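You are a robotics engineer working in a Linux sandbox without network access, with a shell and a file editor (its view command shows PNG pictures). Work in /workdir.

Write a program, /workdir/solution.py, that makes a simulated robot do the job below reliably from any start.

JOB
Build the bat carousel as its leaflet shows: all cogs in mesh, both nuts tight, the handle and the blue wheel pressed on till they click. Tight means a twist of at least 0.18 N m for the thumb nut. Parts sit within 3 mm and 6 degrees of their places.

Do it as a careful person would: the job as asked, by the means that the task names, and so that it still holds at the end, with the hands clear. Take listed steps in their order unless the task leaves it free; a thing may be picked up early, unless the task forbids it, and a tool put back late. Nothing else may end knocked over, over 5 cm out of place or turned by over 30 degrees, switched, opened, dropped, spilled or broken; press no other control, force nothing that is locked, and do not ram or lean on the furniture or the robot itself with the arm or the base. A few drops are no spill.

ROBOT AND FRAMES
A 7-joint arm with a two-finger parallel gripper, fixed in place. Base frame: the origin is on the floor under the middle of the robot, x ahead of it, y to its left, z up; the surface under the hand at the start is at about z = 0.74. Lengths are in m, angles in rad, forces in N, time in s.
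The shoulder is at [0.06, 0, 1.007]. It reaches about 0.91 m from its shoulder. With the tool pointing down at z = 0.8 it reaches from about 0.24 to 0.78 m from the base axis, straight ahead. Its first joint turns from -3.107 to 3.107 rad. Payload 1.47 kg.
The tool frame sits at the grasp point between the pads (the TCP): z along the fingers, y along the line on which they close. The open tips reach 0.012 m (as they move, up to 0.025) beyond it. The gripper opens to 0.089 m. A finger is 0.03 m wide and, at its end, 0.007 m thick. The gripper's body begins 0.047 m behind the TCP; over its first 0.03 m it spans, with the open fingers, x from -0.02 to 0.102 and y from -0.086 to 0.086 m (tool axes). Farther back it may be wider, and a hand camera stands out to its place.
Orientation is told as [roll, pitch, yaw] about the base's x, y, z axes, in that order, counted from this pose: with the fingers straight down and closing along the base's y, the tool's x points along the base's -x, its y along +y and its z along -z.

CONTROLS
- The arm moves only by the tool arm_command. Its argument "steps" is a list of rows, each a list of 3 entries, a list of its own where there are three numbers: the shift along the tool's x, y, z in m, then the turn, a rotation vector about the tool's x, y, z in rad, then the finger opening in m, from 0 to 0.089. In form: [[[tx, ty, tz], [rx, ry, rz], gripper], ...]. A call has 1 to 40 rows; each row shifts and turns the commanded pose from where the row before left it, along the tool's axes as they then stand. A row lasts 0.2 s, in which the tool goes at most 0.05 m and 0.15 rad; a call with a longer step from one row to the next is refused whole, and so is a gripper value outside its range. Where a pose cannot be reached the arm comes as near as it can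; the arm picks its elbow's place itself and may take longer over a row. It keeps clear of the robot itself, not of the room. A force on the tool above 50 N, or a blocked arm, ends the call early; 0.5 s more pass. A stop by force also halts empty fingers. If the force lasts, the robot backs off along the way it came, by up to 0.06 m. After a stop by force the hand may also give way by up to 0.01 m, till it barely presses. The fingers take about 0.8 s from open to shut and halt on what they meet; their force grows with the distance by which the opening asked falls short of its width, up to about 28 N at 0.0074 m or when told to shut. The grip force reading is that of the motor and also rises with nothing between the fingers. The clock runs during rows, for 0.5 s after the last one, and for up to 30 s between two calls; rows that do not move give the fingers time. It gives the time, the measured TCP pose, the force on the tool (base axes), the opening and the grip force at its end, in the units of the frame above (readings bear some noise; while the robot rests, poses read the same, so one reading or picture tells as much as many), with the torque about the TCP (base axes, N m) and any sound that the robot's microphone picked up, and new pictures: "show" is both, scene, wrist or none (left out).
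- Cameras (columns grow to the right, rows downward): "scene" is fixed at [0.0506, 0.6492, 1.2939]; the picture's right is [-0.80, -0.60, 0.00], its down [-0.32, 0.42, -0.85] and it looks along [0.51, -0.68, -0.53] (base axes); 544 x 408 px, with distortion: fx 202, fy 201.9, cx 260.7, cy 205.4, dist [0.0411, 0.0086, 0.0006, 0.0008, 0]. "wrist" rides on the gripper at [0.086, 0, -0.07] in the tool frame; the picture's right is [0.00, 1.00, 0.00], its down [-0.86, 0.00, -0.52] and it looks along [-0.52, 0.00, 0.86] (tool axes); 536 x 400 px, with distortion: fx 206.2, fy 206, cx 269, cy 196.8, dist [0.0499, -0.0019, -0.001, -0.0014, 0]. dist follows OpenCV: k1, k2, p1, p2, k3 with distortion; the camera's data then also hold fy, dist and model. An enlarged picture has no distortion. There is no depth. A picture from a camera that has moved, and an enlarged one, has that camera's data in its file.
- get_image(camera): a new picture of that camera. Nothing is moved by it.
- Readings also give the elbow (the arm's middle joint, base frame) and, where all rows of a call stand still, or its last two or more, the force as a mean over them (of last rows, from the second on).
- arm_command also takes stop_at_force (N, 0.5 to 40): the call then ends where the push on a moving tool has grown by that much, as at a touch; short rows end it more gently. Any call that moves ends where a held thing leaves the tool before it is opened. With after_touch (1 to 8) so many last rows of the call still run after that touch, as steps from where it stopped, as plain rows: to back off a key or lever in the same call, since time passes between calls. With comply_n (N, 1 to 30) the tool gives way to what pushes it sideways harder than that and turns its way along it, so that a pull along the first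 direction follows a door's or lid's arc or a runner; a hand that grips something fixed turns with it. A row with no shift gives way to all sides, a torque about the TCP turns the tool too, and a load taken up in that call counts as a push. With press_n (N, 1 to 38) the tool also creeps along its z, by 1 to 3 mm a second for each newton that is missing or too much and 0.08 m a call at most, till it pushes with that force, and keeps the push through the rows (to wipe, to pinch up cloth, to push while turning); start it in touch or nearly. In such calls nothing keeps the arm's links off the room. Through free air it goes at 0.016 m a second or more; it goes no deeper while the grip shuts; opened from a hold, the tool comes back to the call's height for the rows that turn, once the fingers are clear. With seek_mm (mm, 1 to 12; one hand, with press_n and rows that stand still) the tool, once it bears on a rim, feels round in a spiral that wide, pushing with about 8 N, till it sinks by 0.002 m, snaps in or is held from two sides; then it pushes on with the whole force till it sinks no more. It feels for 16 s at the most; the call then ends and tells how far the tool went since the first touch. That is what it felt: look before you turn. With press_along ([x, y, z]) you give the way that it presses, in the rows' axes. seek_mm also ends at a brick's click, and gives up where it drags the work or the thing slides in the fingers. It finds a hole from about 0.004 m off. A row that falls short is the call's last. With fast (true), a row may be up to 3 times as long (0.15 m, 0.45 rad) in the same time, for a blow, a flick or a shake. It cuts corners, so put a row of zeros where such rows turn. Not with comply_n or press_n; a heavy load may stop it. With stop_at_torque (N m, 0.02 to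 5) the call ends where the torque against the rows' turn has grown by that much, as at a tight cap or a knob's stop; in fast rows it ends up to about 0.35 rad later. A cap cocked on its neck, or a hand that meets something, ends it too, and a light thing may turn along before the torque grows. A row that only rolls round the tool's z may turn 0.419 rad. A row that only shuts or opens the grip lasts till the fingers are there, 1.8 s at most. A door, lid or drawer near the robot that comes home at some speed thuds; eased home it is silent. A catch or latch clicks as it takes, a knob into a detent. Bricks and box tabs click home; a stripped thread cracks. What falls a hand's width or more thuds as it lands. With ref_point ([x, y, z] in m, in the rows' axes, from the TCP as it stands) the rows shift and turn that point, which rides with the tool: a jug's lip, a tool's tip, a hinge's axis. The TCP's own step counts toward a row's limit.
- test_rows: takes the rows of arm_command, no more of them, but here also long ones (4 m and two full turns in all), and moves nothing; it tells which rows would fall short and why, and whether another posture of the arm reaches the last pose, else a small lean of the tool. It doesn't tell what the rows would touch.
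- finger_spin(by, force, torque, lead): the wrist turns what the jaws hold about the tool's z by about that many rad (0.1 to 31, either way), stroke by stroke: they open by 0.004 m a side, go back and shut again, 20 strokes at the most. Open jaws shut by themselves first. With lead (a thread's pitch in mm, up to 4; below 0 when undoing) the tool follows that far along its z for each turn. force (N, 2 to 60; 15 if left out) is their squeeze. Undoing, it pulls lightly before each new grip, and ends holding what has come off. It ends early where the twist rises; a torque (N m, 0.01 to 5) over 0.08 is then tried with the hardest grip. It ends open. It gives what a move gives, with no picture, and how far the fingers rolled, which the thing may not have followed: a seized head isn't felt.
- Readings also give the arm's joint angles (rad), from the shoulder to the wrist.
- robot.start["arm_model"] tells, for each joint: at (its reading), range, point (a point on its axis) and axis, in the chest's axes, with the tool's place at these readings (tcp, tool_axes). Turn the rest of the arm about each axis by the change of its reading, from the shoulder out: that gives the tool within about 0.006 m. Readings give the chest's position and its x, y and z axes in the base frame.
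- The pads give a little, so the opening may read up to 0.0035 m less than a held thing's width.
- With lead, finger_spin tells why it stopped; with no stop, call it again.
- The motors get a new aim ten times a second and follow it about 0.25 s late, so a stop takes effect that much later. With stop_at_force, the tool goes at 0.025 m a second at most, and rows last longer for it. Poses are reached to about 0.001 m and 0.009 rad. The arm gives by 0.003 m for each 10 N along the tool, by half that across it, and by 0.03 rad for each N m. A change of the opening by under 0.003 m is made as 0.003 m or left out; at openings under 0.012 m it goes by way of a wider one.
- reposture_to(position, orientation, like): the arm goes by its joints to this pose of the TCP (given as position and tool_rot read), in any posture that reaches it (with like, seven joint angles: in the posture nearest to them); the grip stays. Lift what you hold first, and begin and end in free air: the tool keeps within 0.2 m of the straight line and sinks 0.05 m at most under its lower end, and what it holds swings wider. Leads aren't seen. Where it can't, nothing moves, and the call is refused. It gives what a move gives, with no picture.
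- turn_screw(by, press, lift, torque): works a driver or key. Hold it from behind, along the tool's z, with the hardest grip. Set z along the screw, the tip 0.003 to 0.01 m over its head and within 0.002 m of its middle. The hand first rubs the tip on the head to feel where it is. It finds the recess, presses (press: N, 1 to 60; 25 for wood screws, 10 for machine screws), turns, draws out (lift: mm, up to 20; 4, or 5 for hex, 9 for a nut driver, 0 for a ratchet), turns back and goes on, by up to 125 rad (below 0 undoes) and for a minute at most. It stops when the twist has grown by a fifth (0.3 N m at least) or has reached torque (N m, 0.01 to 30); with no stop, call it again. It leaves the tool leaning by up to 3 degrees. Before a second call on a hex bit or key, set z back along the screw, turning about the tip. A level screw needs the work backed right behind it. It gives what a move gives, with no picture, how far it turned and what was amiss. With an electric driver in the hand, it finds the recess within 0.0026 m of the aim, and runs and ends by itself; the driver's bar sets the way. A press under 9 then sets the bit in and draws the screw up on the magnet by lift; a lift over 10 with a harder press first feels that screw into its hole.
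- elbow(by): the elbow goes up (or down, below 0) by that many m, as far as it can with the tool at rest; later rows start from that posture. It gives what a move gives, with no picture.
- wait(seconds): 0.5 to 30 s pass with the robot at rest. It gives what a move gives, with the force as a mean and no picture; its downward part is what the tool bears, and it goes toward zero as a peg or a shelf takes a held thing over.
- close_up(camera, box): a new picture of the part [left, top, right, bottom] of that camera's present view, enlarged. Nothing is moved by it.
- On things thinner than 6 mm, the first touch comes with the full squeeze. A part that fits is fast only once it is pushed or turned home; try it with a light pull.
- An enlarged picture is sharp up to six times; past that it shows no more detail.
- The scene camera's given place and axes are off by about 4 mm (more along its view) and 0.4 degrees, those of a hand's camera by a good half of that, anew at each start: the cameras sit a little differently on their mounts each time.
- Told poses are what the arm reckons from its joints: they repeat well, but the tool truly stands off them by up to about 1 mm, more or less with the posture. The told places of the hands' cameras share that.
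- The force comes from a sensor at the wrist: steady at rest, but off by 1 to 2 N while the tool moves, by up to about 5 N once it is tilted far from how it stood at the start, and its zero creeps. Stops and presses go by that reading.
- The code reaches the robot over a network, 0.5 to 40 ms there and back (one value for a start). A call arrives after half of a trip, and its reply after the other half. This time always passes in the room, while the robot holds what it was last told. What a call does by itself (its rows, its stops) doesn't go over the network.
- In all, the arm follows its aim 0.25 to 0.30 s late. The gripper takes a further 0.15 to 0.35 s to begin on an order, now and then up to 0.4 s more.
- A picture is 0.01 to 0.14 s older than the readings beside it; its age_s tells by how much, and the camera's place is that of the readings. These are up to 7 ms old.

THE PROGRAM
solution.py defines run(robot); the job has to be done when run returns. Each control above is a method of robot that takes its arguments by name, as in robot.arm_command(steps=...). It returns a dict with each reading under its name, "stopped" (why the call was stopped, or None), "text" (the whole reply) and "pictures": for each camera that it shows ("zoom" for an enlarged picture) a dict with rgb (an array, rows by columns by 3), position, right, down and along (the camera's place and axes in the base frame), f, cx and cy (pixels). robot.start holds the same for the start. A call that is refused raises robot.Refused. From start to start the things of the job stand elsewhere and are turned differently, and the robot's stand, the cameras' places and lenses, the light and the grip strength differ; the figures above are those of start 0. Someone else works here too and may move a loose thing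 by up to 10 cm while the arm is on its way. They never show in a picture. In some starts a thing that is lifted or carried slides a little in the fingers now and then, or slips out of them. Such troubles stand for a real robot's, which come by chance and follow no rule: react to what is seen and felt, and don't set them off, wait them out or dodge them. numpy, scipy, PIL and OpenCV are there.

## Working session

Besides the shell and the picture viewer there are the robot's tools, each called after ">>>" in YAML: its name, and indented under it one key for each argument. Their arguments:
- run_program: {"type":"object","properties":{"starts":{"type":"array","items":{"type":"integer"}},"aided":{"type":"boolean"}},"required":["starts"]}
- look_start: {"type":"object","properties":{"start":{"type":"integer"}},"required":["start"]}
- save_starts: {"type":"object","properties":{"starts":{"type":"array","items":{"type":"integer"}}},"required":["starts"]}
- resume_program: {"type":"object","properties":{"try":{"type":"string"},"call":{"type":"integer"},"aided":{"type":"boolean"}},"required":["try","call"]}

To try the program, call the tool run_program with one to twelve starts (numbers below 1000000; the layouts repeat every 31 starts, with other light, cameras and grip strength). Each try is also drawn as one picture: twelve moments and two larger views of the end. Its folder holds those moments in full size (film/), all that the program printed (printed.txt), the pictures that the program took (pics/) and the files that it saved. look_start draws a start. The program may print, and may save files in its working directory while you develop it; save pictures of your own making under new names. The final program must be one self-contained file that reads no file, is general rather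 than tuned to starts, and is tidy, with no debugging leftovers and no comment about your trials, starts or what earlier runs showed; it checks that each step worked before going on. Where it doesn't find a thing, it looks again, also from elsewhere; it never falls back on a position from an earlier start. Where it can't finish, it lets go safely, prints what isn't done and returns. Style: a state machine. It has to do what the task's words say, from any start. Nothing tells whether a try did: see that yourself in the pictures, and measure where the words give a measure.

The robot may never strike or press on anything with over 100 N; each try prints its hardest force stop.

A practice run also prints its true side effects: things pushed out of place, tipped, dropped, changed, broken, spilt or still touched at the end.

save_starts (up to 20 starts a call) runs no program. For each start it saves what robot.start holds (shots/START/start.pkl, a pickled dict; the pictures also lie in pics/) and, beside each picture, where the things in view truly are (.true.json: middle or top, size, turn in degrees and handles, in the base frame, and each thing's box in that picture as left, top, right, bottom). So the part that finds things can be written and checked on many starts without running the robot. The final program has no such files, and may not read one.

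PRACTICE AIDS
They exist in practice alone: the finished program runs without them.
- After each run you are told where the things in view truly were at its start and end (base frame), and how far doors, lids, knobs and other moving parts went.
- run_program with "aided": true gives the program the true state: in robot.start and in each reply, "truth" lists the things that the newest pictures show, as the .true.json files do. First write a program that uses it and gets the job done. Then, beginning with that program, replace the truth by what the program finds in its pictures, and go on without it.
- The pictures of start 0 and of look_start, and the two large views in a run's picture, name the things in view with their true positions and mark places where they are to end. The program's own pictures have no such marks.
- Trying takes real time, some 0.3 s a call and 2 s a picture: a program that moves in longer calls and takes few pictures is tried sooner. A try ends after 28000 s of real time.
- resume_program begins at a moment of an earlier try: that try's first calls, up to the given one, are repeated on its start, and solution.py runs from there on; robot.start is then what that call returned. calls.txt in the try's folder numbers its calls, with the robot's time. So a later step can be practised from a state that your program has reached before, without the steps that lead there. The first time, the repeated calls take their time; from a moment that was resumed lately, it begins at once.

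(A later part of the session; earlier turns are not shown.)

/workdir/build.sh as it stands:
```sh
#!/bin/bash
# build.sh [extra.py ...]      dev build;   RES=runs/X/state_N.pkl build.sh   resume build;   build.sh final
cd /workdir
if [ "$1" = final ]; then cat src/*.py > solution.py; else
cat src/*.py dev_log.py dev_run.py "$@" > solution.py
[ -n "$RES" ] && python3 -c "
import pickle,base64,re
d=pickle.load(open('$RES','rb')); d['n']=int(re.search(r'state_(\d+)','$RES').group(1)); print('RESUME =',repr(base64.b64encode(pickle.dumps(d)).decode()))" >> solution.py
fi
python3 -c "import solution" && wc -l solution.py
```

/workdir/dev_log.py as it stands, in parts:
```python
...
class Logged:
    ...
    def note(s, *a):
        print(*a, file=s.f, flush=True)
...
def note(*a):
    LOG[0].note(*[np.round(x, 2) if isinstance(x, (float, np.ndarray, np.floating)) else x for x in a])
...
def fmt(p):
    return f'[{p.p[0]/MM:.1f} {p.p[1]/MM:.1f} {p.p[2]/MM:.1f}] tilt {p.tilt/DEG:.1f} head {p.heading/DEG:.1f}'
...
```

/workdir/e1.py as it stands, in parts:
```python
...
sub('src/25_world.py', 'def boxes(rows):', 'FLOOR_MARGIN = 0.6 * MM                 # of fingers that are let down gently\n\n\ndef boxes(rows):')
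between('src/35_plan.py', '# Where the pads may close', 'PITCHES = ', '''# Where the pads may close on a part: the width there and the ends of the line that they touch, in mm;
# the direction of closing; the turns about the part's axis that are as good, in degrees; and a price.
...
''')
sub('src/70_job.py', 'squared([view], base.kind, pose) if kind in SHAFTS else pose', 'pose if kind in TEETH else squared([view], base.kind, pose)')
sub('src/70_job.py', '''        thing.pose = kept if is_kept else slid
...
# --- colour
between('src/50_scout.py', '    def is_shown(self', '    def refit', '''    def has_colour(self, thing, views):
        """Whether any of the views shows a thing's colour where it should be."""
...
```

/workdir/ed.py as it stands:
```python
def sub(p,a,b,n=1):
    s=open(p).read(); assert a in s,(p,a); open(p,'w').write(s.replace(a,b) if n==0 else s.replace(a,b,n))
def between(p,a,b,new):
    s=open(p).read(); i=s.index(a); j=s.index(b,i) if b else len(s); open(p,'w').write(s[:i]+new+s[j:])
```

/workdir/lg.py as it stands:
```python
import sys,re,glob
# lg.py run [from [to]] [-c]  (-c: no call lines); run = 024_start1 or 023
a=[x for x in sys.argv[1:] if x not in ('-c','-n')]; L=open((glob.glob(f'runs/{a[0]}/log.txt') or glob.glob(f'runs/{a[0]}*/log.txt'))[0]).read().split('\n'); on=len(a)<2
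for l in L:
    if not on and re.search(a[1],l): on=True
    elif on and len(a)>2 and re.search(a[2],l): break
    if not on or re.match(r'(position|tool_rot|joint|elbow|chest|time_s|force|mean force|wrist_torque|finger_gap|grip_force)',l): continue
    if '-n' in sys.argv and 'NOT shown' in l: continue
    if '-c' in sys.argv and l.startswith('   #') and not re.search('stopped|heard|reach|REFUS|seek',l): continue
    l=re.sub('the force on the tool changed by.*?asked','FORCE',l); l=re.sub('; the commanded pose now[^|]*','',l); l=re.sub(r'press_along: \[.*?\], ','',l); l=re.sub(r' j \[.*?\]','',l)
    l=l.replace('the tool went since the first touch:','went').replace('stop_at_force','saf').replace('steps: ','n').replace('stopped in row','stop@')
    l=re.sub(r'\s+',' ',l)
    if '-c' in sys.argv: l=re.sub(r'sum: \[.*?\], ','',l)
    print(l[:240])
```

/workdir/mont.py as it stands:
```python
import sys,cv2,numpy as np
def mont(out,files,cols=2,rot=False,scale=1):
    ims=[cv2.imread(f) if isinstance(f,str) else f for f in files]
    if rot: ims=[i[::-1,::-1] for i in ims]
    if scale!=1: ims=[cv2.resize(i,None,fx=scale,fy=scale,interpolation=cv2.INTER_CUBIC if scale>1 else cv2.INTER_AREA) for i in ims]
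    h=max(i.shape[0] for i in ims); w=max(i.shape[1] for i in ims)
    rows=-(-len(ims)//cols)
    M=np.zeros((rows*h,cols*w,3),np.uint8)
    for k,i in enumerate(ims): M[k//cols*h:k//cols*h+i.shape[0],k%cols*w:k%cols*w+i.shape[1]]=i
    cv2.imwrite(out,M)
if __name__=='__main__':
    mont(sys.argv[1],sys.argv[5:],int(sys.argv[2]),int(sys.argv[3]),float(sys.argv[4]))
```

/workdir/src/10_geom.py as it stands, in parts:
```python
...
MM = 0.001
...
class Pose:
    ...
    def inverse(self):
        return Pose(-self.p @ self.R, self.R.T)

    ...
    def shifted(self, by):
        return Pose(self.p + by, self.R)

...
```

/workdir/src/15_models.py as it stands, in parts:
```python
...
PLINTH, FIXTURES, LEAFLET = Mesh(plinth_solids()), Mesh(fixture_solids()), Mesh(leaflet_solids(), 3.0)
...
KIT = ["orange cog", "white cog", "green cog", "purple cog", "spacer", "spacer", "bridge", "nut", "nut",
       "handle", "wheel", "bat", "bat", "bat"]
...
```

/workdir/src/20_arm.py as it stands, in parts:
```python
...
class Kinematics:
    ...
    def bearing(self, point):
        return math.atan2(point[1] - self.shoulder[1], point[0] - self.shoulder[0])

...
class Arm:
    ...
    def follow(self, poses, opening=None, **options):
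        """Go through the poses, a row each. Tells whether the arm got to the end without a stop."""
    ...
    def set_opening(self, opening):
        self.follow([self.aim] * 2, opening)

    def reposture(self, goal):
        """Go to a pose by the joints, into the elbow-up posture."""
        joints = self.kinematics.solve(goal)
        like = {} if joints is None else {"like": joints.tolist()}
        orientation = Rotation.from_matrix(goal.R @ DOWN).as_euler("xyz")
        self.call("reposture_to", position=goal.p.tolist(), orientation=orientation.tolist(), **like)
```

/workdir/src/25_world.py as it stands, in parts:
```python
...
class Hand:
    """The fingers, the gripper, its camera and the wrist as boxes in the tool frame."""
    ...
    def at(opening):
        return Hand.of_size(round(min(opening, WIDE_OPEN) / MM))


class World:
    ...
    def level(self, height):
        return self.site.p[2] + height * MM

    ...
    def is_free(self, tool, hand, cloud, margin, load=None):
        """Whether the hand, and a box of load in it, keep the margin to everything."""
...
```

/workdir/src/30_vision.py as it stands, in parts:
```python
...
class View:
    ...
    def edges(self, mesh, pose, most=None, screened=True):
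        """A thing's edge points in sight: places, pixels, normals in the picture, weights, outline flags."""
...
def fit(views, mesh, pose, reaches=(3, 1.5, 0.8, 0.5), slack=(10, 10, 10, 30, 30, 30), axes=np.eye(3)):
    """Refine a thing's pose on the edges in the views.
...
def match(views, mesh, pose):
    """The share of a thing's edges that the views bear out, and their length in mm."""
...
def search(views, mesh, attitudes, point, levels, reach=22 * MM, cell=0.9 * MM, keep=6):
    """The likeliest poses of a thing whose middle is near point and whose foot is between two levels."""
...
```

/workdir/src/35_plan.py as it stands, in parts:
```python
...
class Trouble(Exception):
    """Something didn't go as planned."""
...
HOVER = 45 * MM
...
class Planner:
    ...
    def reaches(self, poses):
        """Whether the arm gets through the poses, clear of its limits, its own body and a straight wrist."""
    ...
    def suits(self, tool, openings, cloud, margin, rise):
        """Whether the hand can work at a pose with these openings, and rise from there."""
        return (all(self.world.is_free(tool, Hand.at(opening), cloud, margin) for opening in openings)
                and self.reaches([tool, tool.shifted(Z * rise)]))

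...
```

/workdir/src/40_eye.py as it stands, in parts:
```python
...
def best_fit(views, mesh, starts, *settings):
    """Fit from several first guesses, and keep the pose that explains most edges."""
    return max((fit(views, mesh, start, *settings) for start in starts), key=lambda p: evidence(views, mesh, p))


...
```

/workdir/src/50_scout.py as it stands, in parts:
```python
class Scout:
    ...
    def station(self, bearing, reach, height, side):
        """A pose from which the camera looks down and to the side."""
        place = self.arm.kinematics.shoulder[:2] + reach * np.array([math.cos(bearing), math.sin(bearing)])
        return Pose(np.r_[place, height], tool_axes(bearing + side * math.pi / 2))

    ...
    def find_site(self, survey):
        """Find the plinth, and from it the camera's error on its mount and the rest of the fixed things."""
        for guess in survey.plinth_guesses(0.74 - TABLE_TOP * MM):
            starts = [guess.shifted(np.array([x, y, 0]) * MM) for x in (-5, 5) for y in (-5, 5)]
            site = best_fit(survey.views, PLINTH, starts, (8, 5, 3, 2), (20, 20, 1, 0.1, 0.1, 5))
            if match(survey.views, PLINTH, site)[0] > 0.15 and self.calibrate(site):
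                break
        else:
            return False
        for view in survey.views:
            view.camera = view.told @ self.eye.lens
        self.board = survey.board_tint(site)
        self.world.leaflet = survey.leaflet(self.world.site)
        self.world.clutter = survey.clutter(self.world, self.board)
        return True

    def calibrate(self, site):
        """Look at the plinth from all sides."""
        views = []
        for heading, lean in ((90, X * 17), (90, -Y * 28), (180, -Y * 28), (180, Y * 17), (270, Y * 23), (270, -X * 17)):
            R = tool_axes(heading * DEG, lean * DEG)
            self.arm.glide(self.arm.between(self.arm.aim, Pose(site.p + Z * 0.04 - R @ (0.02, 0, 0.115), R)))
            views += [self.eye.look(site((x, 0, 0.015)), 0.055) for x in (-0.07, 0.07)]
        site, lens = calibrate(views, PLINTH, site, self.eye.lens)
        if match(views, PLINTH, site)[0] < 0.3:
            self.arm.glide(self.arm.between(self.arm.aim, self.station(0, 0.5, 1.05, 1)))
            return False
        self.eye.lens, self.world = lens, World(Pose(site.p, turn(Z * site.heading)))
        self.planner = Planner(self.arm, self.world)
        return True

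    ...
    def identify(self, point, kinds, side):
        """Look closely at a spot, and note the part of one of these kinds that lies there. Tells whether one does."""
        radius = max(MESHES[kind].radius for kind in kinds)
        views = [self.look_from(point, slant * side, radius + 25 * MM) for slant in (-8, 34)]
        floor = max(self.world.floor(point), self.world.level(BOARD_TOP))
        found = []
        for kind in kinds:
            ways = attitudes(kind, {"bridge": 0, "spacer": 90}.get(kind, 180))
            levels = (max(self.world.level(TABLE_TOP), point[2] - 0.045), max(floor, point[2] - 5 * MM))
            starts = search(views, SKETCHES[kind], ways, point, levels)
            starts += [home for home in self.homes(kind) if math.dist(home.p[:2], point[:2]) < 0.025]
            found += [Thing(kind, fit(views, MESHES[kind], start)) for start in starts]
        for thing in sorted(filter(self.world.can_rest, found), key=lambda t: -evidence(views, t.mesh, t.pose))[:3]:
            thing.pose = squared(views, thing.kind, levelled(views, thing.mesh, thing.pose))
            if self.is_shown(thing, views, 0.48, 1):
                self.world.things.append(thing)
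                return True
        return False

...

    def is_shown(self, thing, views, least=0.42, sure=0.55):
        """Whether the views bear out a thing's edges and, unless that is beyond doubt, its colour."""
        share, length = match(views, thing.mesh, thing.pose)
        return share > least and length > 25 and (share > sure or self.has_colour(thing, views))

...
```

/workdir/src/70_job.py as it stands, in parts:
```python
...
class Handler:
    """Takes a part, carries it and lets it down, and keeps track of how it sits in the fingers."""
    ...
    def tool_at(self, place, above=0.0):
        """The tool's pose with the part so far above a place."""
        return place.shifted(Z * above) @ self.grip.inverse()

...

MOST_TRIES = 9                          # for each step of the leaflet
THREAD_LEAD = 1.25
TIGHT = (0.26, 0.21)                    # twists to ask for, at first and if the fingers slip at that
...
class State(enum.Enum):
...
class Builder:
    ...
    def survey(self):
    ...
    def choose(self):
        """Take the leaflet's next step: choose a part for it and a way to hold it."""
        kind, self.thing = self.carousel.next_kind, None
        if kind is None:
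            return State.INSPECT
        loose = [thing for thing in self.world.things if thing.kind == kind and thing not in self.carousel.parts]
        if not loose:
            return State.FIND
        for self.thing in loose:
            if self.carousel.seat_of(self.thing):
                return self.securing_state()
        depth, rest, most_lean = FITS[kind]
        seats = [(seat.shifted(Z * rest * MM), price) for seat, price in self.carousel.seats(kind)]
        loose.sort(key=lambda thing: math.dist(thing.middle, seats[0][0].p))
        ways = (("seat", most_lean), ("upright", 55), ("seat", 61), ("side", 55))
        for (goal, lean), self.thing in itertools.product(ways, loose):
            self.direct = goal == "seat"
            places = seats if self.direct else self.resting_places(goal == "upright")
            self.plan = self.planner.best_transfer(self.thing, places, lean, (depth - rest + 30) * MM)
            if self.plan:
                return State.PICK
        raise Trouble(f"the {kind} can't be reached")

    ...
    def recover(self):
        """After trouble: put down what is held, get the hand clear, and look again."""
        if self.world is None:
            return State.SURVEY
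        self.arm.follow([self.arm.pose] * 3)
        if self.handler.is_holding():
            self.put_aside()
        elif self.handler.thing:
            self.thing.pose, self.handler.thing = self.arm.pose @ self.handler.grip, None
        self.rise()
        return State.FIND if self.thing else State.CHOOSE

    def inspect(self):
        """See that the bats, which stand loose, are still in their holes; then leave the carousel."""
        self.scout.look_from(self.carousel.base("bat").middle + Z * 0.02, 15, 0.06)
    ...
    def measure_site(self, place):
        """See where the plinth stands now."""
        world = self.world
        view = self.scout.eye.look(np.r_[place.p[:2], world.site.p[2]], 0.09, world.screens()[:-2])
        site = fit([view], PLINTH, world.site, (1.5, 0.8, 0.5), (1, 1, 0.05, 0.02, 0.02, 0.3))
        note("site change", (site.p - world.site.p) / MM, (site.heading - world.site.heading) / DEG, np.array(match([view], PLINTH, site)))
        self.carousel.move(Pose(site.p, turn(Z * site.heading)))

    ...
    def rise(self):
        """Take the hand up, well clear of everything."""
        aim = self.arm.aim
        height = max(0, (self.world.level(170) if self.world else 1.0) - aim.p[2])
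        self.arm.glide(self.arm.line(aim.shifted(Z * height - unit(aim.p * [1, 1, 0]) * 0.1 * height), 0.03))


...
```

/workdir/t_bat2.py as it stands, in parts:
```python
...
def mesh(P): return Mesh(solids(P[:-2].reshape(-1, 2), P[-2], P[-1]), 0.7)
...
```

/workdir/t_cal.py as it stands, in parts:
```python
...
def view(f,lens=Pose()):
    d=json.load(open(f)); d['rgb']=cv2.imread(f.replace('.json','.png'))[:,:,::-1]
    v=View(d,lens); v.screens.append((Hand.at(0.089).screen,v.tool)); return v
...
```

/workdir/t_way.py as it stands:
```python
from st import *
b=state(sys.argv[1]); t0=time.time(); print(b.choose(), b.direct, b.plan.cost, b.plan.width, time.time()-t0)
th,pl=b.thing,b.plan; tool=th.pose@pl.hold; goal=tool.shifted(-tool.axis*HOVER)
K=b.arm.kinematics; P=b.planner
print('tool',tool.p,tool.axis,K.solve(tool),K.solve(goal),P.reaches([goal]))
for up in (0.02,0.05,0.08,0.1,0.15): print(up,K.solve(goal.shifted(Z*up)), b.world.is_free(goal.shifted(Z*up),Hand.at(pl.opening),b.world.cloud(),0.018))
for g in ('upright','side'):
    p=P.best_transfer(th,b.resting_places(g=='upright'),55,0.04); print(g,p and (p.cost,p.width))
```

```bash
cd /workdir && for r in runs/02[46]_start*; do echo -n "${r#runs/} "; grep "== choose" $r/log.txt | grep -vE "direct=True.*cost [01]\." | sed -E 's/== choose \(call [0-9]+\) //; s/ tip.*cpu/ cpu/; s/direct=//; s/ open[0-9]+//' | tr '\n' ';'; echo; done | cut -c1-420
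```

```text
024_start1 nut True w27 cost 6.39 lean 22->30 cpu 4.1;handle True w38 cost 9.52 lean 30->60 cpu 5.5;bat False w6 cost 4.18 lean 0->0 cpu 0.1;bat False w6 cost 4.31 lean 3->0 cpu 0.1;bat False w6 cost 4.26 lean 0->0 cpu 0.1;bat False w6 cost 4.31 lean 3->0 cpu 0.1;bat False w6 cost 4.31 lean 3->0 cpu 0.1;bat False w6 cost 4.27 lean 0->0 cpu 0.1;bat False w6 cost 4.31 lean 3->0 cpu 0.1;bat False w6 cost 4.26 lean 0->0 
024_start10 handle False w14 cost 3.01 lean 9->9 cpu 6.6;handle True w38 cost 8.32 lean 59->30 cpu 0.1;
024_start11 nut True w27 cost 2.91 lean 36->15 cpu 0.1;handle True w38 cost 10.81 lean 30->60 cpu 7.5;
024_start12 
024_start2 handle False w14 cost 2.53 lean 6->7 cpu 7.0;handle True w38 cost 9.52 lean 30->60 cpu 0.2;
024_start3 handle False w14 cost 2.53 lean 7->7 cpu 6.9;handle True w38 cost 8.39 lean 61->30 cpu 0.1;
024_start4 handle False w14 cost 2.60 lean 8->7 cpu 6.5;handle True w38 cost 8.35 lean 59->30 cpu 0.1;wheel True w58 cost 5.96 lean 21->60 cpu 4.2;
024_start5 handle False w14 cost 2.22 lean 7->7 cpu 7.3;handle True w38 cost 9.11 lean 38->53 cpu 0.2;
024_start6 handle True w38 cost 8.34 lean 60->30 cpu 6.8;bat False w6 cost 4.14 lean 0->0 cpu 0.1;bat False w6 cost 4.27 lean 0->0 cpu 0.1;bat False w6 cost 4.27 lean 1->0 cpu 0.1;bat False w6 cost 2.65 lean 0->0 cpu 0.1;bat False w6 cost 6.15 lean 0->0 cpu 0.1;bat False w6 cost 4.27 lean 0->0 cpu 0.1;
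024_start7 orange cog True w10 cost 2.23 lean 12->30 cpu 3.9;handle False w14 cost 2.22 lean 7->7 cpu 7.6;handle True w38 cost 9.46 lean 30->60 cpu 0.2;
024_start8 spacer True w18 cost 2.15 lean 22->23 cpu 0.4;handle True w38 cost 10.30 lean 31->60 cpu 7.7;wheel False w58 cost 5.92 lean 60->31 cpu 0.8;wheel True w58 cost 5.19 lean 62->30 cpu 0.3;wheel False w58 cost 6.17 lean 60->31 cpu 1.0;wheel False w58 cost 5.80 lean 60->31 cpu 0.9;wheel True w58 cost 4.91 lean 61->30 cpu 0.3;bat False w6 cost 2.95 lean 0->0 cpu 0.1;bat False w6 cost 6.45 lean 0->0 cpu 0.1;bat Fa
024_start9 handle True w38 cost 11.24 lean 39->53 cpu 5.8;
026_start1 nut True w27 cost 6.32 lean 23->30 cpu 3.8;handle True w38 cost 8.87 lean 37->53 cpu 5.9;
026_start12 handle False w38 cost 2.90 lean 1->1 cpu 6.6;handle True w38 cost 6.85 lean 60->30 cpu 0.1;
026_start13 
026_start14 handle False w38 cost 2.39 lean 1->1 cpu 6.3;handle True w38 cost 8.82 lean 38->53 cpu 0.2;
026_start15 handle False w14 cost 2.50 lean 9->9 cpu 6.0;handle True w38 cost 6.80 lean 59->30 cpu 0.1;
026_start16 
026_start17 orange cog True w10 cost 2.24 lean 14->30 cpu 3.3;handle False w14 cost 2.41 lean 7->7 cpu 5.8;handle True w38 cost 7.37 lean 60->30 cpu 0.1;
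026_start18 handle False w14 cost 2.18 lean 6->7 cpu 6.4;handle True w38 cost 8.84 lean 38->53 cpu 0.3;
026_start19 handle True w38 cost 8.90 lean 38->53 cpu 7.1;handle True w38 cost 10.59 lean 31->60 cpu 0.3;handle True w38 cost 10.89 lean 37->53 cpu 0.2;handle True w38 cost 12.58 lean 31->60 cpu 0.3;handle True w38 cost 12.90 lean 38->53 cpu 0.3;
026_start2 handle False w14 cost 2.52 lean 7->7 cpu 6.8;handle True w38 cost 8.84 lean 38->53 cpu 0.3;
026_start6 handle True w38 cost 6.87 lean 60->30 cpu 5.6;
026_start8 spacer True w18 cost 2.12 lean 23->23 cpu 0.3;handle True w38 cost 8.94 lean 38->53 cpu 6.3;wheel True w58 cost 2.51 lean 26->23 cpu 0.2;
```

```bash
cd /workdir && python3 - <<'E'
from ed import *
sub('src/50_scout.py','''and self.calibrate(site):
                break''','''and self.calibrate(site, survey):
                break''')
sub('src/50_scout.py','''    def calibrate(self, site):
        """Look at the plinth from all sides."""
        views = []
''','''    def calibrate(self, site, survey):
        """Look at the plinth from all sides."""
        views = [view for view in survey.views if len(view.edges(PLINTH, site)[0]) > 50]
''')
sub('src/50_scout.py','''if self.is_shown(thing, views, 0.48, 1):''','''if self.is_shown(thing, views, 0.48, 1, 90):''')
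sub('src/50_scout.py','''least=0.42, sure=0.55):
        """Whether the views bear out a thing's edges and, unless that is beyond doubt, its colour."""
        share, length = match(views, thing.mesh, thing.pose)
        return share > least and length > 25 and''','''least=0.42, sure=0.55, shortest=25):
        """Whether the views bear out a thing's edges and, unless that is beyond doubt, its colour."""
        share, length = match(views, thing.mesh, thing.pose)
        return share > least and length > shortest and''')
sub('src/70_job.py','''        site = fit([view], PLINTH, world.site, (1.5, 0.8, 0.5), (1, 1, 0.05, 0.02, 0.02, 0.3))
''','''        starts = [world.site.shifted(np.array([x, y, 0]) * MM) for x in (0, -3, 3) for y in (0, -3, 3)]
        site = best_fit([view], PLINTH, starts, (2, 1, 0.5, 0.5), (1.5, 1.5, 0.05, 0.02, 0.02, 0.5))
''')
sub('src/35_plan.py','''        """Whether the hand can work at a pose with these openings, and rise from there."""
        return (all(self.world.is_free(tool, Hand.at(opening), cloud, margin) for opening in openings)
                and self.reaches([tool, tool.shifted(Z * rise)]))''','''        """Whether the hand can work at a pose with these openings, and rise or draw back from there."""
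        return (all(self.world.is_free(tool, Hand.at(opening), cloud, margin) for opening in openings)
                and self.reaches([tool, tool.shifted(-tool.axis * (HOVER + 5 * MM)), tool.shifted(Z * rise)]))''')
sub('src/70_job.py','''            if self.plan:
                return State.PICK
''','''            if self.plan and self.plan.cost < MOST_COST:
                return State.PICK
''')
sub('src/70_job.py','''MOST_TRIES = 9                          # for each step of the leaflet
''','''MOST_TRIES = 20                         # for each step of the leaflet
MOST_COST = 13                          # of a plan that is worth trying
''')
sub('src/70_job.py','''        self.rise()
        return State.FIND if self.thing else State.CHOOSE
''','''        self.rise()
        if not self.planner.reaches([self.arm.aim]):
            self.arm.reposture(self.scout.station(self.arm.kinematics.bearing(self.arm.aim.p), 0.5, 1.05, 1))
        return State.FIND if self.thing else State.CHOOSE
''')
sub('src/70_job.py','self.world.level(170)','self.world.level(200)')
E
grep -n "TIGHT\[" src/70_job.py
cat > x_drop.py <<'E'

# ---- dev only: let parts fall in mid-carry, to exercise the recovery
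MAX_CALLS = 2500
DROP = dict(p=0.6, kinds=set(KIT), done=collections.Counter(), rng=None)
_carry = Handler.carry
def carry(self, place, above):
    D = DROP
    if D['rng'] is None: D['rng'] = np.random.default_rng(int(abs(self.world.site.p[0]) * 1e7) % 100000)
    key = id(self.thing) if False else (self.thing.kind, len([1 for t in self.world.things if False]))
    if self.thing.kind in D['kinds'] and D['done'][self.thing.kind] < KIT.count(self.thing.kind) and math.dist(self.arm.aim.p[:2], place.p[:2]) > 0.03:
        D['done'][self.thing.kind] += 1
        if D['rng'].random() < D['p']:
            corners = self.grip(self.thing.mesh.corners)
            way = self.scout.planner.way(self.tool_at(place, above), self.arm.gap, self.thing, np.array([corners.min(0), corners.max(0)]))
            k = 1 + int(D['rng'].random() * len(way) * 0.9); was = self.arm.opening
            self.arm.follow(way[:k]); self.arm.set_opening(self.arm.gap + 0.012); self.arm.set_opening(was)
            note('DROPPED', self.thing.kind, fmt(self.world.site.inverse() @ self.arm.pose @ self.grip))
            raise Trouble('dropped on purpose')
    return _carry(self, place, above)
Handler.carry = carry
E
python3 t_way.py runs/026_start19/state_0295.pkl | head -2; ./build.sh x_drop.py
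```

```text
275:        torque, is_tight = TIGHT[self.tries[self.step] > 3], False
State.PICK True 9.74407267611662 0.0383 6.567065000534058
tool [ 0.61 -0.11  0.78] [-0.47 -0.17 -0.86] [-0.1   0.97 -0.    1.12 -0.21  1.54 -0.36] [-0.08  1.04 -0.    0.87 -0.21  1.71 -0.38] True
2098 solution.py
```

>>> run_program:
  starts: [20,21,22,23,24,25]
  aided: true

```text
start 20: the program ran to its end; ended at 1192 s after 546 calls; force stops 0; side effects: none; picture: runs/027_start20/film.png
truly, at the start (base frame, m): orange cog middle [0.642, 0.304, 0.779], turned -94.0 degrees; white cog middle [0.477, 0.277, 0.76], turned -131.0 degrees; green cog middle [0.474, 0.357, 0.758], turned -30.0 degrees; purple cog middle [0.608, 0.21, 0.779], turned -21.0 degrees; spacer pillar middle [0.699, 0.302, 0.761], turned 77.0 degrees; spacer pillar middle [0.736, -0.127, 0.761], turned -105.0 degrees; bridge bar middle [0.668, 0.02, 0.763], turned -90.0 degrees; flying bat middle [0.693, -0.14, 0.772], turned -90.0 degrees; flying bat middle [0.693, -0.206, 0.772], turned -90.0 degrees; flying bat middle [0.693, -0.272, 0.772], turned -90.0 degrees; thumb nut middle [0.384, -0.087, 0.747], turned 7.0 degrees; thumb nut middle [0.41, -0.012, 0.747], turned -3.0 degrees; winding handle middle [0.708, 0.026, 0.757], turned -53.0 degrees; bat wheel middle [0.598, -0.26, 0.768], turned -90.0 degrees; tea towel middle [0.548, -0.453, 0.76], its own corners [[0.541, -0.586, 0.741], [0.607, -0.471, 0.742], [0.491, -0.348, 0.741], [0.52, -0.538, 0.759]], 23% lying open
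truly, at the end (base frame, m): 
put_on: dropped on purpose
put_on: dropped on purpose
put_on: the spacer sits badly in the fingers
put_on: dropped on purpose
choose: the bridge can't be reached
choose: the bridge can't be reached
put_on: dropped on purpose
put_on: dropped on purpose
choose: the nut can't be reached
choose: the nut can't be reached
choose: the nut can't be reached
choose: the nut can't be reached
choose: the nut can't be reached
choose: the nut can't be reached
choose: the nut can't be reached
choose: the nut can't be reached
choose: the nut can't be reached
choose: the nut can't be reached
Not done: nut, handle, wheel, bat, bat, bat
parts 8 cpu 101

start 21: the program ran to its end; ended at 1756 s after 708 calls; force stops 0; side effects: none; picture: runs/027_start21/film.png
truly, at the start (base frame, m): orange cog middle [0.69, 0.386, 0.779], turned 161.0 degrees; white cog middle [0.429, 0.169, 0.751], turned -174.0 degrees; green cog middle [0.541, 0.381, 0.76], turned -146.0 degrees; purple cog middle [0.641, 0.227, 0.779], turned 174.0 degrees; spacer pillar middle [0.762, 0.313, 0.761], turned -134.0 degrees; spacer pillar middle [0.73, 0.233, 0.761], turned 141.0 degrees; bridge bar middle [0.668, 0.07, 0.763], turned -90.0 degrees; flying bat middle [0.693, -0.09, 0.772], turned -90.0 degrees; flying bat middle [0.693, -0.156, 0.772], turned -90.0 degrees; flying bat middle [0.693, -0.222, 0.772], turned -90.0 degrees; thumb nut middle [0.394, 0.058, 0.747], turned -12.0 degrees; thumb nut middle [0.521, -0.086, 0.756], turned -75.0 degrees; winding handle middle [0.711, -0.02, 0.757], turned -72.0 degrees; bat wheel middle [0.572, -0.178, 0.768], turned -18.0 degrees
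truly, at the end (base frame, m): orange cog middle [0.543, 0.128, 0.802], turned 0.0 degrees; white cog middle [0.543, 0.088, 0.783], turned 106.0 degrees; green cog middle [0.543, 0.052, 0.783], turned -87.0 degrees; purple cog middle [0.543, 0.012, 0.802], turned 158.0 degrees; spacer pillar middle [0.543, 0.175, 0.783], turned -100.0 degrees; spacer pillar middle [0.543, -0.035, 0.783], turned 82.0 degrees; bridge bar middle [0.543, 0.07, 0.8], turned 90.0 degrees; flying bat middle [0.545, -0.01, 0.871], turned 8.0 degrees; flying bat middle [0.522, 0.02, 0.871], turned 70.0 degrees; flying bat middle [0.56, 0.025, 0.871], turned -53.0 degrees; thumb nut middle [0.543, -0.035, 0.811], turned -38.0 degrees; thumb nut middle [0.543, 0.175, 0.811], turned 27.0 degrees; winding handle middle [0.533, 0.128, 0.837], turned 0.0 degrees; bat wheel middle [0.543, 0.012, 0.841], turned 68.0 degrees; carousel plinth middle [0.543, 0.07, 0.782], turned -90.0 degrees; bat carousel board middle [0.618, 0.07, 0.75], turned -90.0 degrees
put_on: dropped on purpose
pick: the orange cog has slipped out
put_on: dropped on purpose
put_on: dropped on purpose
put_on: dropped on purpose
pick: the bridge has slipped out
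put_on: dropped on purpose
put_on: dropped on purpose
put_on: dropped on purpose
The carousel is built.
parts 14 cpu 134

start 22: the program ran to its end; ended at 649 s after 308 calls; force stops 0; side effects: none; picture: runs/027_start22/film.png
truly, at the start (base frame, m): orange cog middle [0.703, 0.466, 0.776], turned 145.0 degrees; white cog middle [0.472, 0.298, 0.76], turned 33.0 degrees; green cog middle [0.526, 0.444, 0.76], turned 152.0 degrees; purple cog middle [0.737, 0.179, 0.779], turned 142.0 degrees; spacer pillar middle [0.606, 0.472, 0.748], turned -4.0 degrees; spacer pillar middle [0.733, 0.259, 0.761], turned 127.0 degrees; bridge bar middle [0.668, 0.12, 0.763], turned -90.0 degrees; flying bat middle [0.693, -0.04, 0.772], turned -90.0 degrees; flying bat middle [0.693, -0.106, 0.772], turned -90.0 degrees; flying bat middle [0.693, -0.172, 0.772], turned -90.0 degrees; thumb nut middle [0.469, -0.099, 0.756], turned 58.0 degrees; thumb nut middle [0.527, -0.166, 0.756], turned -91.0 degrees; winding handle middle [0.732, 0.086, 0.757], turned -130.0 degrees; bat wheel middle [0.749, -0.18, 0.768], turned 24.0 degrees; carousel plinth middle [0.543, 0.12, 0.782], turned -90.0 degrees
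truly, at the end (base frame, m): orange cog middle [0.543, 0.178, 0.802], turned 180.0 degrees; white cog middle [0.543, 0.138, 0.783], turned 36.0 degrees; green cog middle [0.543, 0.102, 0.783], turned 117.0 degrees; purple cog middle [0.595, 0.116, 0.776], turned 104.0 degrees; spacer pillar middle [0.606, 0.472, 0.748], turned -4.0 degrees; spacer pillar middle [0.733, 0.259, 0.761], turned 127.0 degrees; bridge bar middle [0.668, 0.12, 0.763], turned -90.0 degrees; flying bat middle [0.693, -0.04, 0.772], turned -90.0 degrees; flying bat middle [0.693, -0.106, 0.772], turned -90.0 degrees; flying bat middle [0.693, -0.172, 0.772], turned -90.0 degrees; thumb nut middle [0.469, -0.099, 0.756], turned 58.0 degrees; thumb nut middle [0.527, -0.166, 0.756], turned -91.0 degrees; winding handle middle [0.732, 0.086, 0.757], turned -130.0 degrees; bat wheel middle [0.749, -0.18, 0.768], turned 24.0 degrees; carousel plinth middle [0.543, 0.12, 0.782], turned -90.0 degrees; bat carousel board middle [0.618, 0.12, 0.75], turned -90.0 degrees
put_on: dropped on purpose
put_on: dropped on purpose
put_on: dropped on purpose
choose: the purple cog can't be reached
choose: the purple cog can't be reached
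choose: the purple cog can't be reached
choose: the purple cog can't be reached
choose: the purple cog can't be reached
choose: the purple cog can't be reached
choose: the purple cog can't be reached
choose: the purple cog can't be reached
choose: the purple cog can't be reached
Not done: purple cog, spacer, spacer, bridge, nut, nut, handle, wheel, bat, bat, bat
parts 3 cpu 90

start 23: the program ran to its end; ended at 636 s after 303 calls; force stops 0; side effects: none; picture: runs/027_start23/film.png
truly, at the start (base frame, m): orange cog middle [0.736, 0.311, 0.777], turned -99.0 degrees; white cog middle [0.42, 0.062, 0.751], turned 131.0 degrees; green cog middle [0.419, 0.349, 0.751], turned 57.0 degrees; purple cog middle [0.749, 0.128, 0.779], turned -34.0 degrees; spacer pillar middle [0.665, 0.249, 0.761], turned -56.0 degrees; spacer pillar middle [0.765, -0.012, 0.761], turned 35.0 degrees; bridge bar middle [0.668, -0.03, 0.763], turned -90.0 degrees; flying bat middle [0.693, -0.19, 0.772], turned -90.0 degrees; flying bat middle [0.693, -0.256, 0.772], turned -90.0 degrees; flying bat middle [0.693, -0.322, 0.772], turned -90.0 degrees; thumb nut middle [0.469, -0.291, 0.756], turned -41.0 degrees; thumb nut middle [0.403, -0.042, 0.747], turned -124.0 degrees; winding handle middle [0.645, -0.241, 0.757], turned 23.0 degrees; bat wheel middle [0.566, -0.296, 0.768], turned 98.0 degrees
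truly, at the end (base frame, m): orange cog middle [0.543, 0.028, 0.802], turned -90.0 degrees; white cog middle [0.543, -0.011, 0.783], turned 143.0 degrees; green cog middle [0.543, -0.048, 0.783], turned -64.0 degrees; purple cog middle [0.652, -0.061, 0.772], turned -83.0 degrees; spacer pillar middle [0.665, 0.249, 0.761], turned -56.0 degrees; spacer pillar middle [0.765, -0.012, 0.761], turned 35.0 degrees; bridge bar middle [0.668, -0.03, 0.763], turned -90.0 degrees; flying bat middle [0.693, -0.19, 0.772], turned -90.0 degrees; flying bat middle [0.693, -0.256, 0.772], turned -90.0 degrees; flying bat middle [0.693, -0.322, 0.772], turned -90.0 degrees; thumb nut middle [0.469, -0.291, 0.756], turned -41.0 degrees; thumb nut middle [0.403, -0.042, 0.747], turned -124.0 degrees; winding handle middle [0.645, -0.241, 0.757], turned 23.0 degrees; bat wheel middle [0.566, -0.296, 0.768], turned 98.0 degrees; carousel plinth middle [0.543, -0.03, 0.782], turned -90.0 degrees; bat carousel board middle [0.618, -0.03, 0.75], turned -90.0 degrees
put_on: dropped on purpose
put_on: dropped on purpose
put_on: dropped on purpose
choose: the purple cog can't be reached
choose: the purple cog can't be reached
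choose: the purple cog can't be reached
choose: the purple cog can't be reached
choose: the purple cog can't be reached
choose: the purple cog can't be reached
choose: the purple cog can't be reached
choose: the purple cog can't be reached
choose: the purple cog can't be reached
Not done: purple cog, spacer, spacer, bridge, nut, nut, handle, wheel, bat, bat, bat
parts 3 cpu 81

start 24: the program ran to its end; ended at 1047 s after 496 calls; force stops 0; side effects: none; picture: runs/027_start24/film.png
truly, at the start (base frame, m): orange cog middle [0.632, 0.312, 0.777], turned -14.0 degrees; white cog middle [0.387, -0.041, 0.751], turned 47.0 degrees; green cog middle [0.515, 0.295, 0.76], turned 125.0 degrees; purple cog middle [0.721, 0.186, 0.779], turned -66.0 degrees; spacer pillar middle [0.787, 0.25, 0.748], turned 90.0 degrees; spacer pillar middle [0.753, -0.112, 0.761], turned 170.0 degrees; bridge bar middle [0.668, -0.03, 0.763], turned -90.0 degrees; flying bat middle [0.693, -0.19, 0.772], turned -90.0 degrees; flying bat middle [0.693, -0.256, 0.772], turned -90.0 degrees; flying bat middle [0.693, -0.322, 0.772], turned -90.0 degrees; thumb nut middle [0.439, 0.08, 0.747], turned 52.0 degrees; thumb nut middle [0.429, -0.199, 0.747], turned 73.0 degrees; winding handle middle [0.721, -0.033, 0.757], turned -22.0 degrees; bat wheel middle [0.791, -0.336, 0.759], turned 164.0 degrees; carousel plinth middle [0.543, -0.03, 0.782], turned -90.0 degrees; tea towel middle [0.548, -0.503, 0.76], its own corners [[0.542, -0.635, 0.741], [0.608, -0.521, 0.742], [0.491, -0.398, 0.741], [0.521, -0.587, 0.759]], 23% lying open
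truly, at the end (base frame, m): orange cog middle [0.543, 0.028, 0.802], turned 180.0 degrees; white cog middle [0.543, -0.011, 0.783], turned 72.0 degrees; green cog middle [0.543, -0.048, 0.783], turned 65.0 degrees; purple cog middle [0.543, -0.087, 0.802], turned -76.0 degrees; spacer pillar middle [0.543, 0.075, 0.783], turned 83.0 degrees; spacer pillar middle [0.543, -0.135, 0.783], turned -170.0 degrees; bridge bar middle [0.614, -0.031, 0.756], turned -92.0 degrees; flying bat middle [0.693, -0.19, 0.772], turned -90.0 degrees; flying bat middle [0.693, -0.256, 0.772], turned -90.0 degrees; thumb nut middle [0.439, 0.08, 0.747], turned 52.0 degrees; thumb nut middle [0.429, -0.199, 0.747], turned 73.0 degrees; winding handle middle [0.72, -0.032, 0.757], turned -22.0 degrees; bat wheel middle [0.791, -0.336, 0.759], turned 164.0 degrees; carousel plinth middle [0.543, -0.03, 0.782], turned -90.0 degrees; bat carousel board middle [0.618, -0.03, 0.75], turned -90.0 degrees; bat carousel leaflet middle [0.893, -0.018, 0.873], turned -91.0 degrees
put_on: dropped on purpose
choose: the orange cog can't be reached
put_on: dropped on purpose
pick: the fingers met something on their way to the spacer
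set_down: dropped on purpose
put_on: dropped on purpose
choose: the bridge can't be reached
choose: the bridge can't be reached
choose: the bridge can't be reached
choose: the bridge can't be reached
choose: the bridge can't be reached
choose: the bridge can't be reached
choose: the bridge can't be reached
choose: the bridge can't be reached
choose: the bridge can't be reached
Not done: bridge, nut, nut, handle, wheel, bat, bat, bat
parts 6 cpu 103

start 25: the program ran to its end; ended at 710 s after 286 calls; force stops 0; side effects: none; picture: runs/027_start25/film.png
truly, at the start (base frame, m): orange cog middle [0.66, 0.487, 0.779], turned 103.0 degrees; white cog middle [0.398, 0.213, 0.751], turned -55.0 degrees; green cog middle [0.459, 0.442, 0.758], turned -145.0 degrees; purple cog middle [0.618, 0.383, 0.779], turned 115.0 degrees; spacer pillar middle [0.743, 0.487, 0.761], turned 167.0 degrees; spacer pillar middle [0.708, 0.113, 0.761], turned -133.0 degrees; bridge bar middle [0.668, 0.17, 0.763], turned -90.0 degrees; flying bat middle [0.693, 0.01, 0.772], turned -90.0 degrees; flying bat middle [0.693, -0.056, 0.772], turned -90.0 degrees; flying bat middle [0.693, -0.122, 0.772], turned -90.0 degrees; thumb nut middle [0.459, 0.134, 0.751], turned -86.0 degrees; thumb nut middle [0.473, -0.11, 0.756], turned 52.0 degrees; winding handle middle [0.597, -0.005, 0.757], turned 116.0 degrees; bat wheel middle [0.746, -0.152, 0.768], turned 173.0 degrees; carousel plinth middle [0.543, 0.17, 0.782], turned -90.0 degrees; bat carousel board middle [0.618, 0.17, 0.75], turned -90.0 degrees
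truly, at the end (base frame, m): orange cog middle [0.542, 0.227, 0.802], turned 90.0 degrees; white cog middle [0.542, 0.188, 0.783], turned -37.0 degrees; green cog middle [0.542, 0.152, 0.783], turned -116.0 degrees; purple cog middle [0.657, 0.191, 0.772], turned 92.0 degrees; spacer pillar middle [0.743, 0.487, 0.761], turned 167.0 degrees; spacer pillar middle [0.708, 0.113, 0.761], turned -133.0 degrees; bridge bar middle [0.668, 0.17, 0.763], turned -90.0 degrees; flying bat middle [0.693, 0.01, 0.772], turned -90.0 degrees; flying bat middle [0.693, -0.056, 0.772], turned -90.0 degrees; flying bat middle [0.693, -0.122, 0.772], turned -90.0 degrees; thumb nut middle [0.459, 0.134, 0.751], turned -86.0 degrees; thumb nut middle [0.473, -0.11, 0.756], turned 52.0 degrees; winding handle middle [0.597, -0.005, 0.757], turned 116.0 degrees; bat wheel middle [0.746, -0.152, 0.768], turned 173.0 degrees; bat carousel board middle [0.618, 0.17, 0.75], turned -90.0 degrees; carousel plinth middle [0.542, 0.17, 0.782], turned -90.0 degrees
put_on: dropped on purpose
put_on: dropped on purpose
choose: the purple cog can't be reached
choose: the purple cog can't be reached
choose: the purple cog can't be reached
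choose: the purple cog can't be reached
choose: the purple cog can't be reached
choose: the purple cog can't be reached
choose: the purple cog can't be reached
choose: the purple cog can't be reached
choose: the purple cog can't be reached
Not done: purple cog, spacer, spacer, bridge, nut, nut, handle, wheel, bat, bat, bat
parts 3 cpu 80
```

```bash
cd /workdir && for s in 20 22 23 24 25; do echo "== $s"; python3 lg.py 027_start$s -c -n | grep -E "DROPPED|TROUBLE" | uniq | head -12 | cut -c1-120;  python3 lg.py 027_start$s -c -n | grep -E "^ shown" | tail -2; ls runs/027_start$s/state_* | tail -1; done
```

```text
== 20
DROPPED white cog [-256.8 -66.6 68.8] tilt 0.9 head 104.1
TROUBLE dropped on purpose
DROPPED green cog [-304.2 -53.0 86.4] tilt 18.6 head 106.8
TROUBLE dropped on purpose
TROUBLE the spacer sits badly in the fingers
DROPPED bridge [-0.1 31.2 76.0] tilt 0.6 head 179.9
TROUBLE dropped on purpose
TROUBLE the bridge can't be reached
DROPPED nut [-4.2 -80.5 80.2] tilt 1.7 head 87.7
TROUBLE dropped on purpose
DROPPED nut [-76.9 -142.3 37.0] tilt 0.9 head 85.6
TROUBLE dropped on purpose
 shown nut [-51.5 -167.4 -16.3] tilt 180.0 head -134.4 0.78/410 pic 536 
 shown nut [-51.7 -167.3 -16.3] tilt 180.0 head 133.8 0.75/411 pic 545 
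runs/027_start20/state_0536.pkl
== 22
DROPPED orange cog [-328.8 149.3 66.0] tilt 16.3 head 53.9
TROUBLE dropped on purpose
DROPPED white cog [-116.7 -35.7 88.8] tilt 0.6 head 88.4
TROUBLE dropped on purpose
DROPPED purple cog [6.3 99.1 38.3] tilt 1.0 head 122.6
TROUBLE dropped on purpose
TROUBLE the purple cog can't be reached
 shown purple cog [4.3 80.4 -1.7] tilt 76.0 head 136.1 0.61/836 pic 298 true [0, -1, 0] tilt 76 yaw 58
 shown purple cog [4.0 80.4 -2.1] tilt 76.2 head 46.0 0.62/836 pic 307 true [0, -1, 1] tilt 76 yaw 148
runs/027_start22/state_0298.pkl
== 23
DROPPED orange cog [-225.8 135.2 86.0] tilt 14.3 head 84.3
TROUBLE dropped on purpose
DROPPED green cog [-1.9 3.4 93.1] tilt 0.2 head -17.4
TROUBLE dropped on purpose
DROPPED purple cog [22.2 51.4 43.4] tilt 0.3 head 23.8
TROUBLE dropped on purpose
TROUBLE the purple cog can't be reached
 shown purple cog [33.2 78.1 0.2] tilt 87.4 head 53.0 0.58/800 pic 293 true [2, 2, 1] tilt 86 yaw -46
 shown purple cog [33.0 78.2 -0.4] tilt 87.3 head 52.8 0.58/806 pic 302 true [2, 2, 1] tilt 86 yaw -46
runs/027_start23/state_0293.pkl
== 24
DROPPED orange cog [-135.5 38.7 71.1] tilt 6.8 head 85.1
TROUBLE dropped on purpose
TROUBLE the orange cog can't be reached
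DROPPED green cog [-159.5 15.5 87.9] tilt 0.6 head 33.2
TROUBLE dropped on purpose
TROUBLE the fingers met something on their way to the spacer
DROPPED spacer [-258.1 79.9 16.4] tilt 36.3 head -167.1
TROUBLE dropped on purpose
DROPPED bridge [0.7 62.0 64.2] tilt 0.8 head 180.0
TROUBLE dropped on purpose
TROUBLE the bridge can't be reached
 shown bridge [2.3 69.1 -18.0] tilt 22.7 head 178.4 0.76/1426 pic 486 true [0, -1, 0] tilt 19 yaw 179
 shown bridge [3.7 69.1 -19.5] tilt 20.9 head 179.3 0.58/1479 pic 495 true [0, 0, 2] tilt 19 yaw 179
runs/027_start24/state_0486.pkl
== 25
DROPPED orange cog [-269.5 94.0 88.4] tilt 0.5 head 101.5
TROUBLE dropped on purpose
DROPPED purple cog [-22.3 62.5 38.6] tilt 0.4 head 109.9
TROUBLE dropped on purpose
TROUBLE the purple cog can't be reached
 shown purple cog [-21.0 84.4 -0.8] tilt 85.3 head 110.5 0.62/807 pic 279 true [-1, 0, 0] tilt 86 yaw 71
 shown purple cog [-21.0 84.4 -1.2] tilt 85.3 head 110.6 0.62/807 pic 285 true [-1, 0, 1] tilt 86 yaw 71
runs/027_start25/state_0285.pkl
```

```bash
cd /workdir && for r in runs/02[467]_start*; do python3 - $r <<'E'
import sys,re
L=open(sys.argv[1]+'/log.txt').read().split('\n'); kind=''; 
for i,l in enumerate(L):
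    m=re.match(r'== (pick|put_on|set_down) (.*) \(',l)
    if m: st,kind=m.groups()
    if 'left the tool' in l or 'has slipped out' in l or 'SLID' in l:
        if 'slipped out' in l and any('left the tool' in x for x in L[i-3:i]): continue
        nxt=[x for x in L[i:] if x.startswith('  shown')][:1]
        n=re.search(r'steps: (\d+)',l); row=re.search(r'in row (\d+)',l); s=re.search(r'sum: (\[.*?\])',l)
        print(sys.argv[1][5:],st,kind,'|', (f'row {row.group(1)}/{n.group(1)} {s.group(1)}' if row else l[:60]),'->',nxt[0][8:70] if nxt else '')
E
done | grep -v SLID; python3 -c "import mujoco" ; python3 -c "import pybullet"
```

```text
024_start11 pick green cog | row 1/6 [-0.1, -0.0, -35.0] -> green cog [-273.9 -71.0 -21.6] tilt 0.0 head 104.5 0.67/850 pi
024_start4 put_on spacer | row 7/11 [-217.6, 16.8, -44.7] -> spacer [-145.0 45.6 -21.5] tilt 0.0 head 102.8 0.60/218 pic 21
024_start6 put_on bat | row 7/17 [-187.4, 105.5, -94.6] -> bat [219.0 110.3 -18.8] tilt 90.0 head 162.2 0.54/415 pic 451 
024_start6 set_down bat | row 4/5 [0.1, 1.0, 28.6] -> bat [-280.2 -142.6 -27.3] tilt 90.0 head -144.7 0.63/411 pic 5
024_start6 set_down bat | row 15/25 [1.3, 0.1, 29.0] -> bat [-266.7 -106.7 -28.2] tilt 90.0 head 148.8 0.66/408 pic 63
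024_start7 pick bat | row 5/6 [0.0, 0.1, -35.0] -> bat [224.7 149.3 -22.5] tilt 0.0 head 179.9 0.65/288 pic 423 t
024_start8 put_on wheel | row 7/12 [-110.8, -201.5, -61.3] -> wheel [175.0 -20.0 16.7] tilt 180.0 head 102.9 0.62/564 pic 35
024_start8 pick wheel | row 6/6 [29.9, 6.6, -17.0] -> wheel [206.3 -123.2 7.5] tilt 180.0 head 160.6 0.61/582 pic 40
024_start8 put_on bat | row 13/19 [-237.5, -250.2, 86.5] -> bat [-301.6 -135.4 -27.1] tilt 90.0 head -149.3 0.66/411 pic 5
024_start8 pick bat | row 2/2 [0.0, 0.0, 0.0] -> bat [-304.6 -128.3 -27.8] tilt 90.0 head -147.9 0.68/419 pic 7
024_start9 pick bat | row 5/6 [0.0, -0.2, -35.0] -> bat [159.7 149.8 -21.8] tilt 0.0 head -0.1 0.63/284 pic 379 tr
026_start13 put_on spacer | row 6/13 [-203.6, -49.7, -45.3] -> spacer [-172.5 136.4 -22.2] tilt 0.0 head 88.4 0.78/220 pic 22
026_start18 pick nut | row 6/6 [-0.1, 0.0, -35.0] -> nut [191.5 -136.3 -30.5] tilt 0.0 head 84.8 0.80/294 pic 286 t
026_start6 put_on spacer | row 16/22 [-26.0, 224.1, -45.4] -> spacer [-146.2 41.0 -21.3] tilt 0.0 head 88.4 0.76/219 pic 214
026_start8 put_on green cog | row 10/20 [47.3, 377.2, -28.3] -> green cog [-187.5 -111.3 -30.4] tilt 0.0 head 95.1 0.65/857 pi
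026_start8 pick green cog | row 1/6 [-0.1, 0.0, -35.0] -> green cog [-187.2 -112.4 -30.6] tilt 0.0 head 101.7 0.70/864 p
026_start8 put_on wheel | row 19/19 [-138.0, -332.1, 85.3] -> wheel [-270.2 -136.3 -23.7] tilt 48.6 head 147.7 0.71/703 pic 
027_start21 pick orange cog | row 6/6 [30.9, 0.2, -16.4] -> orange cog [-288.6 -165.9 -3.0] tilt 113.9 head 66.1 0.66/993 
027_start21 pick bridge | row 6/6 [0.1, 0.0, -35.0] -> bridge [1.3 85.5 -22.6] tilt 0.0 head -179.1 0.83/1373 pic 387
027_start21 put_on bat | row 5/5 [-37.1, 46.2, -105.0] -> bat [178.2 101.6 -20.0] tilt 69.1 head -174.1 0.63/330 pic 642Traceback (most recent call last):
  File "<string>", line 1, in <module>
    import pybullet
ModuleNotFoundError: No module named 'pybullet'
```

```bash
cd /workdir && python3 - <<'E'
import cv2,glob
from mont import mont
fs=[]
for s,n in ((22,298),(23,293),(24,486),(25,279)):
    c=sorted(glob.glob(f'runs/027_start{s}/ov_*.jpg'),key=lambda f:abs(int(f[-8:-4])-n)); fs.append(c[0])
mont('v/a.png',fs,2,False,0.9)
E
```

```text
(no output)
```

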